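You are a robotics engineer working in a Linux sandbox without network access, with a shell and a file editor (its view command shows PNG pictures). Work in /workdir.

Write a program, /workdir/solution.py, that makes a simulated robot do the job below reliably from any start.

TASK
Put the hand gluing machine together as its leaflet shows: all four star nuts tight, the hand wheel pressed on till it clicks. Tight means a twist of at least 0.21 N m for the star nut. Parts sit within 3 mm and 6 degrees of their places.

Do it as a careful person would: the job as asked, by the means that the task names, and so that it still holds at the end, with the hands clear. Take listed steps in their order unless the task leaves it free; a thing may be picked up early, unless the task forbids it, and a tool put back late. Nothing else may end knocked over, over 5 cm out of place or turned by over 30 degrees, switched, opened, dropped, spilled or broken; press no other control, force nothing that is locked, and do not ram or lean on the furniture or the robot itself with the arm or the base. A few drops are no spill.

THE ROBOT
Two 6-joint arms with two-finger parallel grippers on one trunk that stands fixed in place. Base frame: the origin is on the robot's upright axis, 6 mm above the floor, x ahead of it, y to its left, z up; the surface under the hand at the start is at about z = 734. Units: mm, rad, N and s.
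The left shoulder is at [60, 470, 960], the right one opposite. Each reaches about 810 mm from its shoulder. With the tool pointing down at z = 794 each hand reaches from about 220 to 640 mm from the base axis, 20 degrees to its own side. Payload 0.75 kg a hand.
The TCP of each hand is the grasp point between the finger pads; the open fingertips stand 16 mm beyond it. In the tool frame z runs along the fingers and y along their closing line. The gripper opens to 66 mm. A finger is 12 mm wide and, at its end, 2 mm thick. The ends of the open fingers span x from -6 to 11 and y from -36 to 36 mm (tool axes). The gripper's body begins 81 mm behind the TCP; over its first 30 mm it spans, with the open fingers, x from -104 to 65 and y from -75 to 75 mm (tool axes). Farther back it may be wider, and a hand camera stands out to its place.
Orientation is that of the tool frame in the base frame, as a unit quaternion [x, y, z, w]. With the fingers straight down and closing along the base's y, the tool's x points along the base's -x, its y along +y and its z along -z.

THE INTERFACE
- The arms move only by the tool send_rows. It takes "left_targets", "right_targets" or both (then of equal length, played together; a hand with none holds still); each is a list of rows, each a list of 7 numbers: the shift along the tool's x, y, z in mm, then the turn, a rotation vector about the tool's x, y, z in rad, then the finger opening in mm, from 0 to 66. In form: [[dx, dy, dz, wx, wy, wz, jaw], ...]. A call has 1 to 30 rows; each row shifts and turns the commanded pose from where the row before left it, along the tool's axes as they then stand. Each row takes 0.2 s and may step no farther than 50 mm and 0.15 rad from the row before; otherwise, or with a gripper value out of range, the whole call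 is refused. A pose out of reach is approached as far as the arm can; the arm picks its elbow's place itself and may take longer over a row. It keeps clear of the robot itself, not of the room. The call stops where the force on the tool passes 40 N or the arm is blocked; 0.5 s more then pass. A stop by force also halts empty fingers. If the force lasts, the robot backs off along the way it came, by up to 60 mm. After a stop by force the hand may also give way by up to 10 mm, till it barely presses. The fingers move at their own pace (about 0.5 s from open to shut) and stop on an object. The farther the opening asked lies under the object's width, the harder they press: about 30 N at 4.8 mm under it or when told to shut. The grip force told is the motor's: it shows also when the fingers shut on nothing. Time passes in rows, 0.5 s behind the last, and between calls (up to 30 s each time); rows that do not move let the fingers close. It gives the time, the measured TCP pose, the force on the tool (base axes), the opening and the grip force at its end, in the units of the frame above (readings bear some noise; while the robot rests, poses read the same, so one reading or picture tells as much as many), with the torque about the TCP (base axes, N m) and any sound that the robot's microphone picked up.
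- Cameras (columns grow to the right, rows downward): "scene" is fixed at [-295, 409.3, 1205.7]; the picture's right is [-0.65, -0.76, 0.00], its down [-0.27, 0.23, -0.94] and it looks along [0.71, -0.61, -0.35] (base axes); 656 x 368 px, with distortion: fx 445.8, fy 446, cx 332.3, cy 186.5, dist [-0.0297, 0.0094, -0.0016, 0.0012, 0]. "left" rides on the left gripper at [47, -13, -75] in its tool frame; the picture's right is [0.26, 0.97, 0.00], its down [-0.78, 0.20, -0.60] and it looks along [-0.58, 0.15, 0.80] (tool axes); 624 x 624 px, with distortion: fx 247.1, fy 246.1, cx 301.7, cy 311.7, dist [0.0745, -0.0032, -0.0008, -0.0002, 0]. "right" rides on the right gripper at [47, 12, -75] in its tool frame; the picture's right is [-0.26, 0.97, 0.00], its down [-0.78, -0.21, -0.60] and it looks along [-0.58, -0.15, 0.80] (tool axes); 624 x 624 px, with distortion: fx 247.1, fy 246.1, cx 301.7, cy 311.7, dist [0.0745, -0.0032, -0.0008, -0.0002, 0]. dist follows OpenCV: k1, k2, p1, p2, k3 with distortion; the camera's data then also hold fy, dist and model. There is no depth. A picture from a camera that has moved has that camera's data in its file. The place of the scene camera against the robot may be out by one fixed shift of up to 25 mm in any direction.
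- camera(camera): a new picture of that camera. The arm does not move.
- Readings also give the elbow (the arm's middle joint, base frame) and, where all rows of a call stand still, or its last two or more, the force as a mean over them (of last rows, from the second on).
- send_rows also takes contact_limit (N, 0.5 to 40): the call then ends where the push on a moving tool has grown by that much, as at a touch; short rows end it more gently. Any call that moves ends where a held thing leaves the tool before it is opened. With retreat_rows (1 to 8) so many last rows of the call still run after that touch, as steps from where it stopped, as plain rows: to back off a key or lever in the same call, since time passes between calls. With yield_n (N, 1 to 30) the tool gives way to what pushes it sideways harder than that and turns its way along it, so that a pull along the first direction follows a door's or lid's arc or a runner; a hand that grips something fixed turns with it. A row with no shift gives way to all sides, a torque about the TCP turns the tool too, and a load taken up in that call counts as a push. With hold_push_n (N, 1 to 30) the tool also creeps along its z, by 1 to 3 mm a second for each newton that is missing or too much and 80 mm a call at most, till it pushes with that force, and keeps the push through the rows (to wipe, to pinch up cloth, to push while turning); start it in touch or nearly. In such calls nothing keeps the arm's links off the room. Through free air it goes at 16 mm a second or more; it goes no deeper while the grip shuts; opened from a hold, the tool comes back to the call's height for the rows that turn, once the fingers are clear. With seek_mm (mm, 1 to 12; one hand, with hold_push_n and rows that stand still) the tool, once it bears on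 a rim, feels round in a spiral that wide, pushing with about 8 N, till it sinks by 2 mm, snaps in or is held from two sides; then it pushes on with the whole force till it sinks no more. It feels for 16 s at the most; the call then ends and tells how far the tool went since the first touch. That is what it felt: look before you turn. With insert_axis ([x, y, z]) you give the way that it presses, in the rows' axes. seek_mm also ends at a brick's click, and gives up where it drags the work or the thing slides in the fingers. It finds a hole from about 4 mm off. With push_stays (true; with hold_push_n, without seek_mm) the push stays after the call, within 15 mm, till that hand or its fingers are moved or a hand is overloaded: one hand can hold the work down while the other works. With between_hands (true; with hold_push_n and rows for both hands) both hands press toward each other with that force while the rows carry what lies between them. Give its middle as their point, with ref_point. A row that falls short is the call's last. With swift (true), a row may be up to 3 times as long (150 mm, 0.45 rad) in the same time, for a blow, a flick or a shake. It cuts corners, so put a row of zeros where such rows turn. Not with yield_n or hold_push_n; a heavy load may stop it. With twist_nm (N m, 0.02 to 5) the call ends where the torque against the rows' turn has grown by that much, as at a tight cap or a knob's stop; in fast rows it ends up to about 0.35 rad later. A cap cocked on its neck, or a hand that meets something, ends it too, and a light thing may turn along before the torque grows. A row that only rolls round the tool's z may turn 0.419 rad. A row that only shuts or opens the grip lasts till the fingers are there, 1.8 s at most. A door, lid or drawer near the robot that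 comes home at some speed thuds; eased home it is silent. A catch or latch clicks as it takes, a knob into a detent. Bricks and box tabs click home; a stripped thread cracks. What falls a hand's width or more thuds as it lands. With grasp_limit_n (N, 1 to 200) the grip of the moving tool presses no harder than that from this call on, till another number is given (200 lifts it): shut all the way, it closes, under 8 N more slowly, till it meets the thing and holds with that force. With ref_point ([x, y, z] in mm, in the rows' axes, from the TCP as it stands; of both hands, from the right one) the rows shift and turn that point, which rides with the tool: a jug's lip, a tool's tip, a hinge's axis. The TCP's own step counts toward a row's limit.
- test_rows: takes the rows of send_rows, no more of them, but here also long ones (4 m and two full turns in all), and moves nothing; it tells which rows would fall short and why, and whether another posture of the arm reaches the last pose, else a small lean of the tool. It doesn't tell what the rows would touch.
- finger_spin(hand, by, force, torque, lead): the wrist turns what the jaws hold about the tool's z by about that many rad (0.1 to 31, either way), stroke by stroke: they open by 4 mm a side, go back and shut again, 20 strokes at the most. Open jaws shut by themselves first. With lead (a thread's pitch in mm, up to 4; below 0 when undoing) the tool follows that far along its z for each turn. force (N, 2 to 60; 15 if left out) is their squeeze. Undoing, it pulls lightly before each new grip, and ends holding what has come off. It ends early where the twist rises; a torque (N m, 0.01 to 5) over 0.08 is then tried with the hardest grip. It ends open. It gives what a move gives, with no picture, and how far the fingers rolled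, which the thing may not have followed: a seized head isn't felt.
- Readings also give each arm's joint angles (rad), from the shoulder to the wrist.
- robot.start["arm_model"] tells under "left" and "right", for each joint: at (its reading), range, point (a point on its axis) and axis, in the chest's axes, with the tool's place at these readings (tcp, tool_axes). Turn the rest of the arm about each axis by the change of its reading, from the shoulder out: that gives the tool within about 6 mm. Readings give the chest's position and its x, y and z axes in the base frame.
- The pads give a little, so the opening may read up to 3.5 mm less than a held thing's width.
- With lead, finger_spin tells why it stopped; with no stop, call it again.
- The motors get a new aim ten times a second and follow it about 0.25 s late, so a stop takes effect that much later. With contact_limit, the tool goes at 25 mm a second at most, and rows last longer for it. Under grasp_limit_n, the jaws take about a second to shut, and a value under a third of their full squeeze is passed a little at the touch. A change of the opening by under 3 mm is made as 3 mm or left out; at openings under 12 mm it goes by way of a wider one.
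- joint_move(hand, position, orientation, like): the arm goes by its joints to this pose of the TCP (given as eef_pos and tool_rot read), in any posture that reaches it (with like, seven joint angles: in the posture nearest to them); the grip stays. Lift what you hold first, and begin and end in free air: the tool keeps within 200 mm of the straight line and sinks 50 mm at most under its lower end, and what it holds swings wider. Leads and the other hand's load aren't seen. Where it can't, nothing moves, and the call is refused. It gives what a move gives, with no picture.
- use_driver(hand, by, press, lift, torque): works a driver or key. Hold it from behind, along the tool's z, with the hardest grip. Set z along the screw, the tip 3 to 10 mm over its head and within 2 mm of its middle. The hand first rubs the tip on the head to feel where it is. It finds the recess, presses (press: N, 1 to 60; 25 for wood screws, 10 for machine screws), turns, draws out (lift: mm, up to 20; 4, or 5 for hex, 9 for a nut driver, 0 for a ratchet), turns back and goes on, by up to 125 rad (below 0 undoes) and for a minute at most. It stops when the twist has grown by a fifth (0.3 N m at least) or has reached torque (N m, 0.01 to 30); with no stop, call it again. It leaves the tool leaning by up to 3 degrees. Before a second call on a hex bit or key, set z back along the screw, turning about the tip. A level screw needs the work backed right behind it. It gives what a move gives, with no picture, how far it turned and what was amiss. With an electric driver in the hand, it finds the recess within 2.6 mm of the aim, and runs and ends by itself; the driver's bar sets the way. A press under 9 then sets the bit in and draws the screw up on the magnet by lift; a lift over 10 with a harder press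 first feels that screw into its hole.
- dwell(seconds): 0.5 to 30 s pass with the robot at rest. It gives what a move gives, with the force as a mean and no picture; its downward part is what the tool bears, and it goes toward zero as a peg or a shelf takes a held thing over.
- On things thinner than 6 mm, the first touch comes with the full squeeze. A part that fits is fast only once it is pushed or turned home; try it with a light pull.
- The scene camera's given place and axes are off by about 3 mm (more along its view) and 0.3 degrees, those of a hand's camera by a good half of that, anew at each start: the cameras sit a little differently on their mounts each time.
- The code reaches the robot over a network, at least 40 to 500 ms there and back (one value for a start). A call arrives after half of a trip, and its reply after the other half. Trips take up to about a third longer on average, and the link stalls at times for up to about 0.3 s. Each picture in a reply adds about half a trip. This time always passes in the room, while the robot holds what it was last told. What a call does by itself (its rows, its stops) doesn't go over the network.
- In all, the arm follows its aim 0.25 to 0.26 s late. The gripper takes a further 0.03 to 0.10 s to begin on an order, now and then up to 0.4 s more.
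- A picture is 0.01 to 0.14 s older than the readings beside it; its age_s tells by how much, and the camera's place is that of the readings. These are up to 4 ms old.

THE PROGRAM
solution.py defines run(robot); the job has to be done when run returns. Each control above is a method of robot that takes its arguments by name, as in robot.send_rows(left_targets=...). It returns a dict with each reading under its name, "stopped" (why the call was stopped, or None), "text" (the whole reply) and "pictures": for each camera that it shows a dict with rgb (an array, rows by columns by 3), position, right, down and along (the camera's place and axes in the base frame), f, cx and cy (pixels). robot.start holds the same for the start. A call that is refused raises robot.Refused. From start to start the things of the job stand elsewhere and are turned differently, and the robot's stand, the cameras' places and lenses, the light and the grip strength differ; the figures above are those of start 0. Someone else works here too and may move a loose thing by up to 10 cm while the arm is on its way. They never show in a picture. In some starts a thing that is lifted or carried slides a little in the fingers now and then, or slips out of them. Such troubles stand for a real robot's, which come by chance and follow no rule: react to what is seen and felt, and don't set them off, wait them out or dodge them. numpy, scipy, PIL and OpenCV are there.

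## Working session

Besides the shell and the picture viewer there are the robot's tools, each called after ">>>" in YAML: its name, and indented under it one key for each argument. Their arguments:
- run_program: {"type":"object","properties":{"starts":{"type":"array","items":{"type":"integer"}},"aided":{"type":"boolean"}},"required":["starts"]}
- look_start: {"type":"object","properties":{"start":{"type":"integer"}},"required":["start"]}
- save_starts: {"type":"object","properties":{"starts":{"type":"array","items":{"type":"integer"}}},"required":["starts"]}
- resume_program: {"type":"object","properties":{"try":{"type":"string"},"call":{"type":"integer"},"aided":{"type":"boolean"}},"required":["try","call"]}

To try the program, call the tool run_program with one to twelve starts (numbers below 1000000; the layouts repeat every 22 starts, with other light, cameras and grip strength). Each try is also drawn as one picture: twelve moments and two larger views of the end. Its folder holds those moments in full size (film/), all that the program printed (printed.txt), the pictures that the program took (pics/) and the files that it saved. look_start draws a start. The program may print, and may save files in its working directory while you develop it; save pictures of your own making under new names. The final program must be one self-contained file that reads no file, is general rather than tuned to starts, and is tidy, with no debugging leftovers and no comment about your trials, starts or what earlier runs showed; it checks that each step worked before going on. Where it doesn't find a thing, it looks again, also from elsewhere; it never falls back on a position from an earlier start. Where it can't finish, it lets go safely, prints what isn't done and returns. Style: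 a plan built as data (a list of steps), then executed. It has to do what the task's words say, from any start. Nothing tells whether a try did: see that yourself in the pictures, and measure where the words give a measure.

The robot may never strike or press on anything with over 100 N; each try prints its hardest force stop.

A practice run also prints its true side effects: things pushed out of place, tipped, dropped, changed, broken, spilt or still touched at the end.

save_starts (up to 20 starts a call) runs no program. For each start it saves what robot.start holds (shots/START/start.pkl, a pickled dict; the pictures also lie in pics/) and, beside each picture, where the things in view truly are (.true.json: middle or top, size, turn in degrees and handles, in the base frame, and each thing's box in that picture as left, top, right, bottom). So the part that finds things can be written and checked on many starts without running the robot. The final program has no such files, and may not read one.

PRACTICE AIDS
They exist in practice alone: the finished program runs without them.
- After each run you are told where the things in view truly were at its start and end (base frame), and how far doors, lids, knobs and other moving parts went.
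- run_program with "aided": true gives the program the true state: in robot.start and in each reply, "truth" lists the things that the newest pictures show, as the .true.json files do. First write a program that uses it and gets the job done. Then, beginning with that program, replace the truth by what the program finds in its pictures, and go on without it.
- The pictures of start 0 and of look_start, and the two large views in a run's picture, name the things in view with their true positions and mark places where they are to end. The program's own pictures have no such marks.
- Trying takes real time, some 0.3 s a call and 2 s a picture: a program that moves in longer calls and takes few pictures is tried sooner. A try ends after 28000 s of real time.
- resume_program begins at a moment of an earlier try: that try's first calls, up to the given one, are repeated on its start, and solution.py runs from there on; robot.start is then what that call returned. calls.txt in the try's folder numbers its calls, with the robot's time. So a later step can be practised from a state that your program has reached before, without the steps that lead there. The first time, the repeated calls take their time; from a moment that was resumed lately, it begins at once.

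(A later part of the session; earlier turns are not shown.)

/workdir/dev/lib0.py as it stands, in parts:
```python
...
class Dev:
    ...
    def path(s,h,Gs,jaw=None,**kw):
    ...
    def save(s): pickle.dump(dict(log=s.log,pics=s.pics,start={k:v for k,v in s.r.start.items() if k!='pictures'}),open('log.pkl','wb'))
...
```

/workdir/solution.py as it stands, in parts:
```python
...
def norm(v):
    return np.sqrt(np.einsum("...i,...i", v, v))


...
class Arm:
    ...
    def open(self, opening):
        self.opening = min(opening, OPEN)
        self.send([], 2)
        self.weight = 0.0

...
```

View /tmp/a.png

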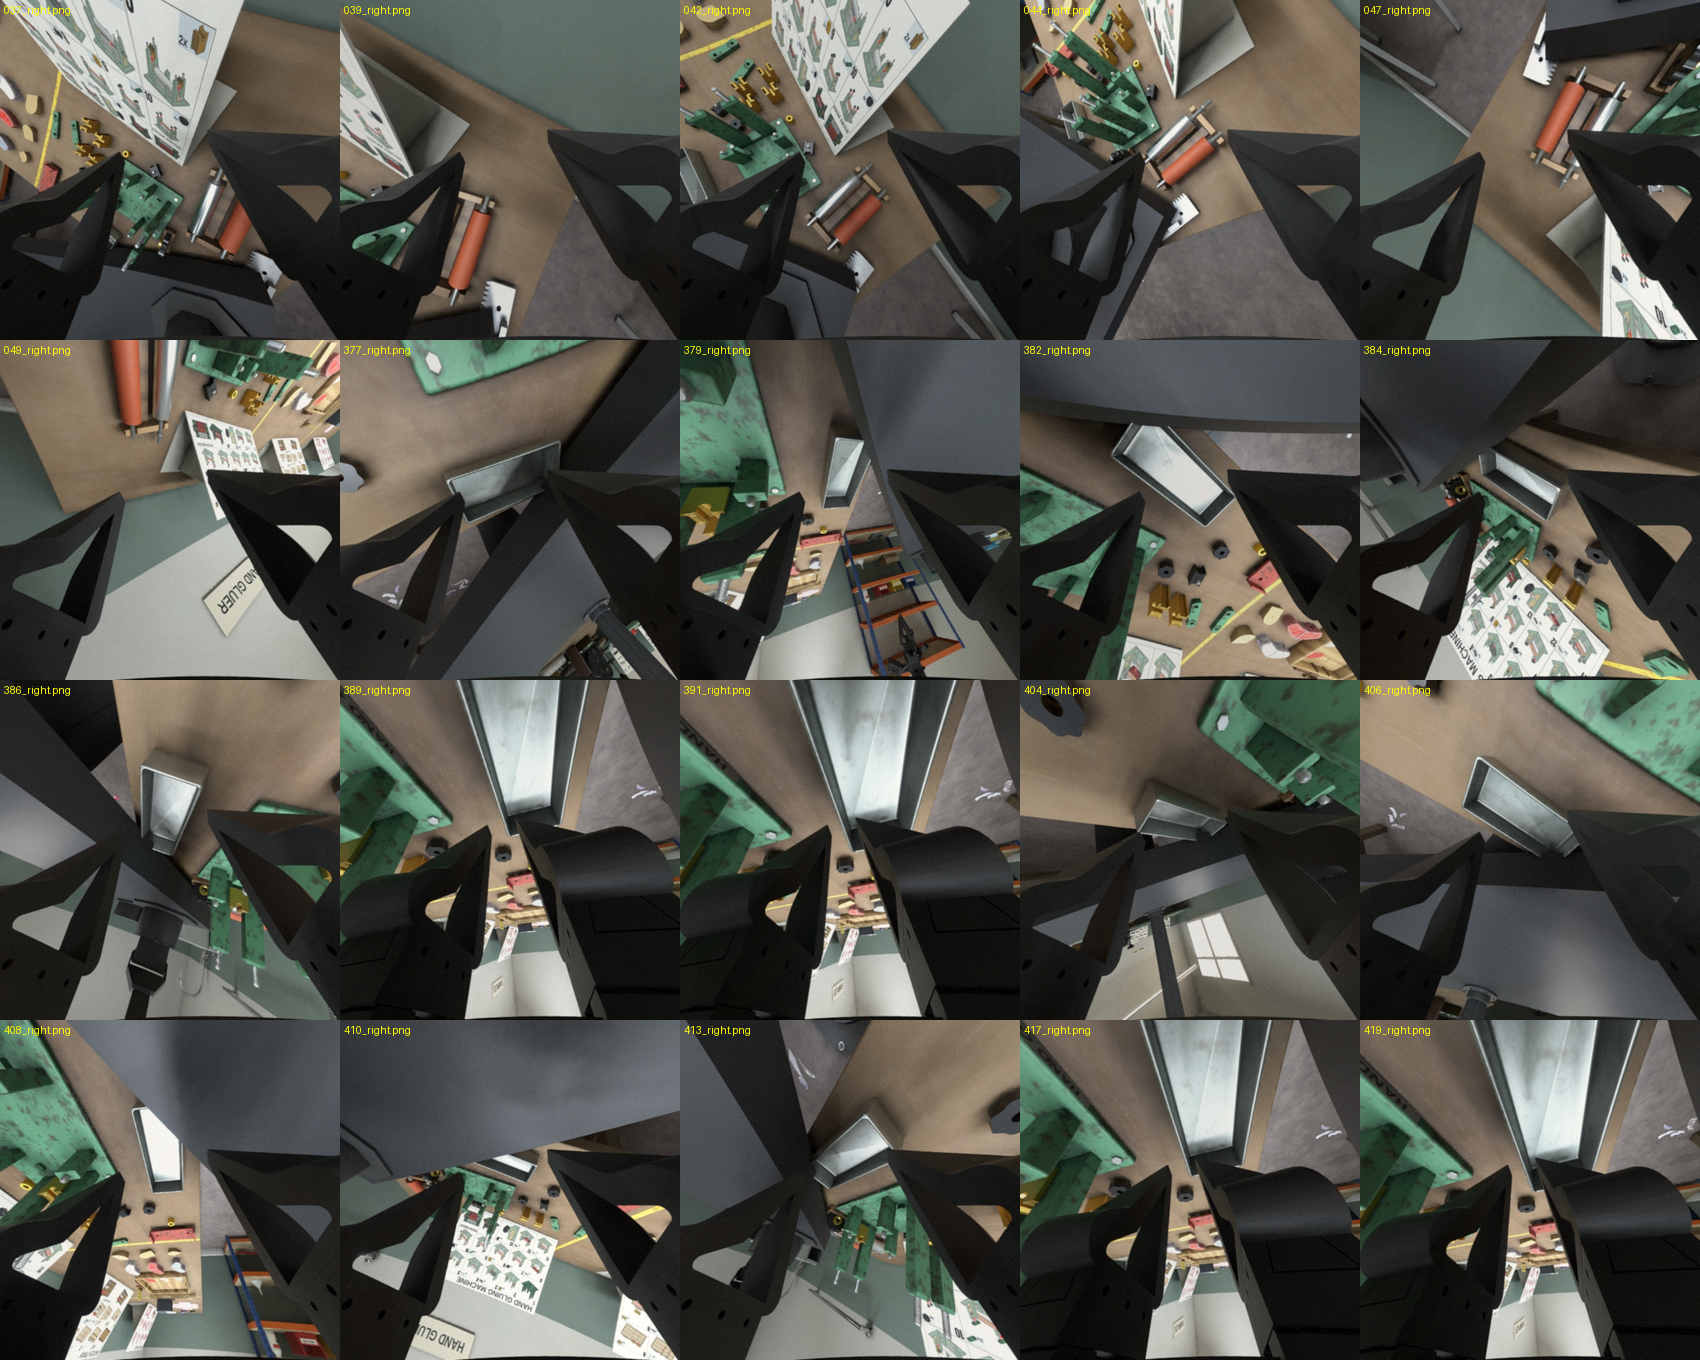

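```bash
cd /workdir; cat > /tmp/e.py <<'E'
import numpy as np,glob,os
from scipy.optimize import least_squares
from PIL import Image,ImageDraw
order="tro ste rub blo blo pad spr bar blo blo pad spr bar pla com nut".split()
O={330:"tro ste rub blo pad spr bar blo blo pad spr bar pla com nut nut".split(),331:"tro ste rub blo blo pad spr bar blo pad spr bar pla com nut nut".split()}
D={322:"440 -301 775 -100;439 -311 804 170;441 -300 845 170;427 -382 832 80;455 -216 832 -100;455 -216 866 -100;427 -382 879 -79;456 -216 892 -100;455 -216 792 80;427 -382 792 80;427 -382 866 -100;455 -215 879 -169;428 -383 892 80;393 -292 827 -100;489 -308 827 80;484 -222 906 -66",
323:"432 -199 764 -89;432 -209 793 1;432 -199 834 -179;433 -282 821 -89;433 -281 780 90;431 -114 855 -89;433 -281 867 -140;434 -282 881 91;431 -113 780 -89;431 -113 821 91;433 -281 855 91;431 -114 867 -14;432 -114 881 -89;384 -198 816 -89;481 -196 816 91;462 -281 895 -159",
324:"481 -230 766 98;483 -242 795 7;482 -232 835 -173;471 -147 782 -83;492 -314 782 -83;493 -315 856 97;472 -147 869 115;493 -314 883 98;471 -147 823 -83;492 -314 823 -83;471 -147 856 -83;493 -314 869 101;472 -147 883 -83;434 -238 818 -83;530 -224 818 97;500 -144 897 135",
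325:"405 -241 769 80;403 -253 798 -10;406 -240 839 170;420 -158 786 80;390 -325 826 80;390 -324 860 -100;389 -324 873 -151;391 -324 886 80;390 -324 786 -100;420 -158 826 -100;419 -158 860 -100;419 -158 873 -97;418 -159 886 80;357 -233 821 -100;453 -250 821 80;419 -329 900 140",
327:"411 -177 775 -89;411 -188 804 180;412 -178 845 -180;411 -92 792 -90;411 -261 832 -90;410 -92 866 -90;410 -92 879 -16;412 -261 892 90;411 -92 832 -90;411 -261 792 90;410 -261 866 90;410 -260 879 145;411 -92 892 90;362 -176 827 -90;459 -177 827 90;382 -93 906 -14",
328:"432 -247 774 -86;433 -257 803 4;433 -244 843 -176;438 -330 790 -86;428 -161 831 -86;427 -161 865 -87;437 -329 877 53;428 -162 891 93;427 -161 790 94;438 -329 831 -86;437 -329 865 94;427 -161 877 3;438 -329 891 -86;385 -248 826 -86;481 -242 826 93;456 -160 905 96",
329:"470 -117 762 -81;473 -127 791 -172;471 -117 831 -172;483 -199 778 -82;458 -34 819 98;483 -200 852 98;459 -33 865 97;483 -198 879 -82;459 -33 778 -82;483 -199 819 98;459 -34 852 -81;482 -200 865 -78;459 -32 879 -82;422 -124 814 -81;519 -109 814 99;430 -38 893 -53",
330:"425 -213 766 86;423 -225 795 175;425 -215 835 176;418 -297 782 -94;431 -129 856 -94;419 -297 869 36;419 -297 883 -94;432 -129 822 -95;418 -298 822 86;418 -297 856 -95;431 -129 869 104;431 -130 883 85;377 -210 818 -95;474 -217 818 85;389 -295 897 -16;460 -132 897 -172",
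331:"476 -113 768 100;478 -123 797 10;476 -111 837 -170;462 -30 825 100;491 -195 825 100;462 -30 858 100;491 -194 871 -113;463 -30 885 100;491 -196 784 100;491 -195 858 -80;462 -30 871 -98;490 -195 885 -80;428 -121 820 -80;523 -105 820 100;462 -200 899 -55;491 -25 899 -147"}
N=dict(tro=[(0,0,29.25)],ste=[(0,-13,58.7)],rub=[(0,0,99.7)],blo=[(0,y,z) for y in(84,-84) for z in(45.7,86.7)],pad=[(0,y,120.5) for y in(84,-84)],spr=[(0,y,133) for y in(84,-84)],bar=[(0,y,146.8) for y in(84,-84)],nut=[(x,y,161) for x in(29,-29) for y in(84,-84)],pla=[(-48.5,0,81)],com=[(48,0,81)])
W=Image.new('RGB',(3*600,3*250))
for i,(s,t) in enumerate(D.items()):
    A=np.array([[float(v) for v in r.split()] for r in t.split(';')]);o=O.get(s,order)
    def res(p):
        c,n=np.cos(p[3]),np.sin(p[3]);L=(A[:,:3]-p[:3])@np.array([[c,-n,0],[n,c,0],[0,0,1]])
        return np.array([min((l-np.array(q) for q in N[k]),key=np.linalg.norm) for k,l in zip(o,L)])
    p=least_squares(lambda p:res(p).ravel(),np.r_[A[0,:3]-[0,0,29],np.radians((A[0,3]+45)%90-45)]).x
    r=np.linalg.norm(res(p),axis=1);a=[abs((v-np.degrees(p[3])+45)%90-45) for k,v in zip(o,A[:,3]) if k not in('nut','spr')]
    print(s,'worst %.1f mm (%s)'%(r.max(),o[r.argmax()]),'worst turn %.1f deg'%max(a),'nut dz %.1f'%res(p)[-1,2])
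    im=Image.open(sorted(glob.glob(f'/workdir/runs/040_start{s}/film/*.png'))[-1]).convert('RGB');w,h=im.size
    im=im.crop((int(w*.30),int(h*.24),int(w*.75),int(h*.78))).resize((330,250),Image.LANCZOS);ImageDraw.Draw(im).text((4,4),str(s),fill='yellow');W.paste(im,(i%3*600,i//3*250))
    im=Image.open(sorted(glob.glob(f'/workdir/runs/040_start{s}/pics/*.png'),key=lambda p:int(os.path.basename(p).split('_')[0]))[-1]).convert('RGB');w,h=im.size
    W.paste(im.crop((int(w*.2),int(h*.1),int(w*.85),int(h*.69))).resize((270,250),Image.LANCZOS),(i%3*600+330,i//3*250))
W.save('/tmp/a.png')
E
rm -f /tmp/a.png; python /tmp/e.py; cmp solution.py runs/040_start331/solution.py && cmp solution.py runs/039_start310/solution.py && echo "solution.py is the file that was run"
for p in "slid too far" "left the tool\|slipped out" "not where it was" "does not sit right\|not in its seat\|stuck on"; do echo "$p: $(ls runs/039_*/printed.txt runs/040_*/printed.txt | grep -v 326 | xargs cat | grep -c "$p")"; done
```

```text
322 worst 2.0 mm (tro) worst turn 0.4 deg nut dz -0.6
323 worst 1.6 mm (ste) worst turn 0.7 deg nut dz -0.4
324 worst 1.6 mm (rub) worst turn 0.7 deg nut dz -0.2
325 worst 1.6 mm (rub) worst turn 0.0 deg nut dz -0.6
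327 worst 1.9 mm (rub) worst turn 1.0 deg nut dz -0.6
328 worst 2.0 mm (tro) worst turn 0.5 deg nut dz -0.3
329 worst 2.1 mm (ste) worst turn 0.7 deg nut dz -0.2
330 worst 1.8 mm (rub) worst turn 0.6 deg nut dz -0.0
331 worst 2.2 mm (ste) worst turn 0.2 deg nut dz -0.2
solution.py is the file that was run
slid too far: 10
left the tool\|slipped out: 6
not where it was: 12
does not sit right\|not in its seat\|stuck on: 5
```

View /tmp/a.png

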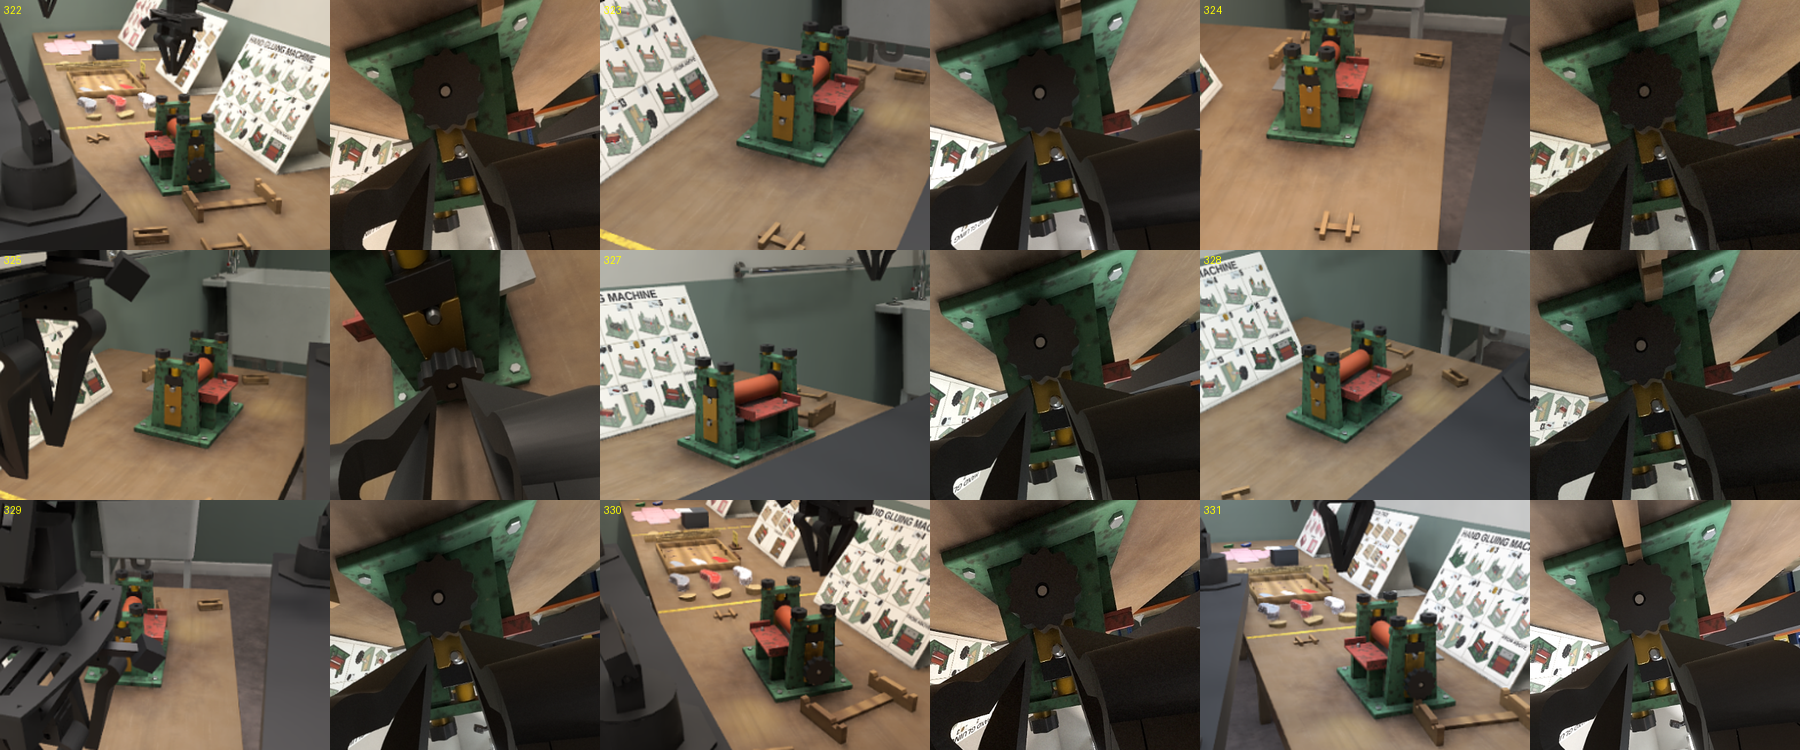

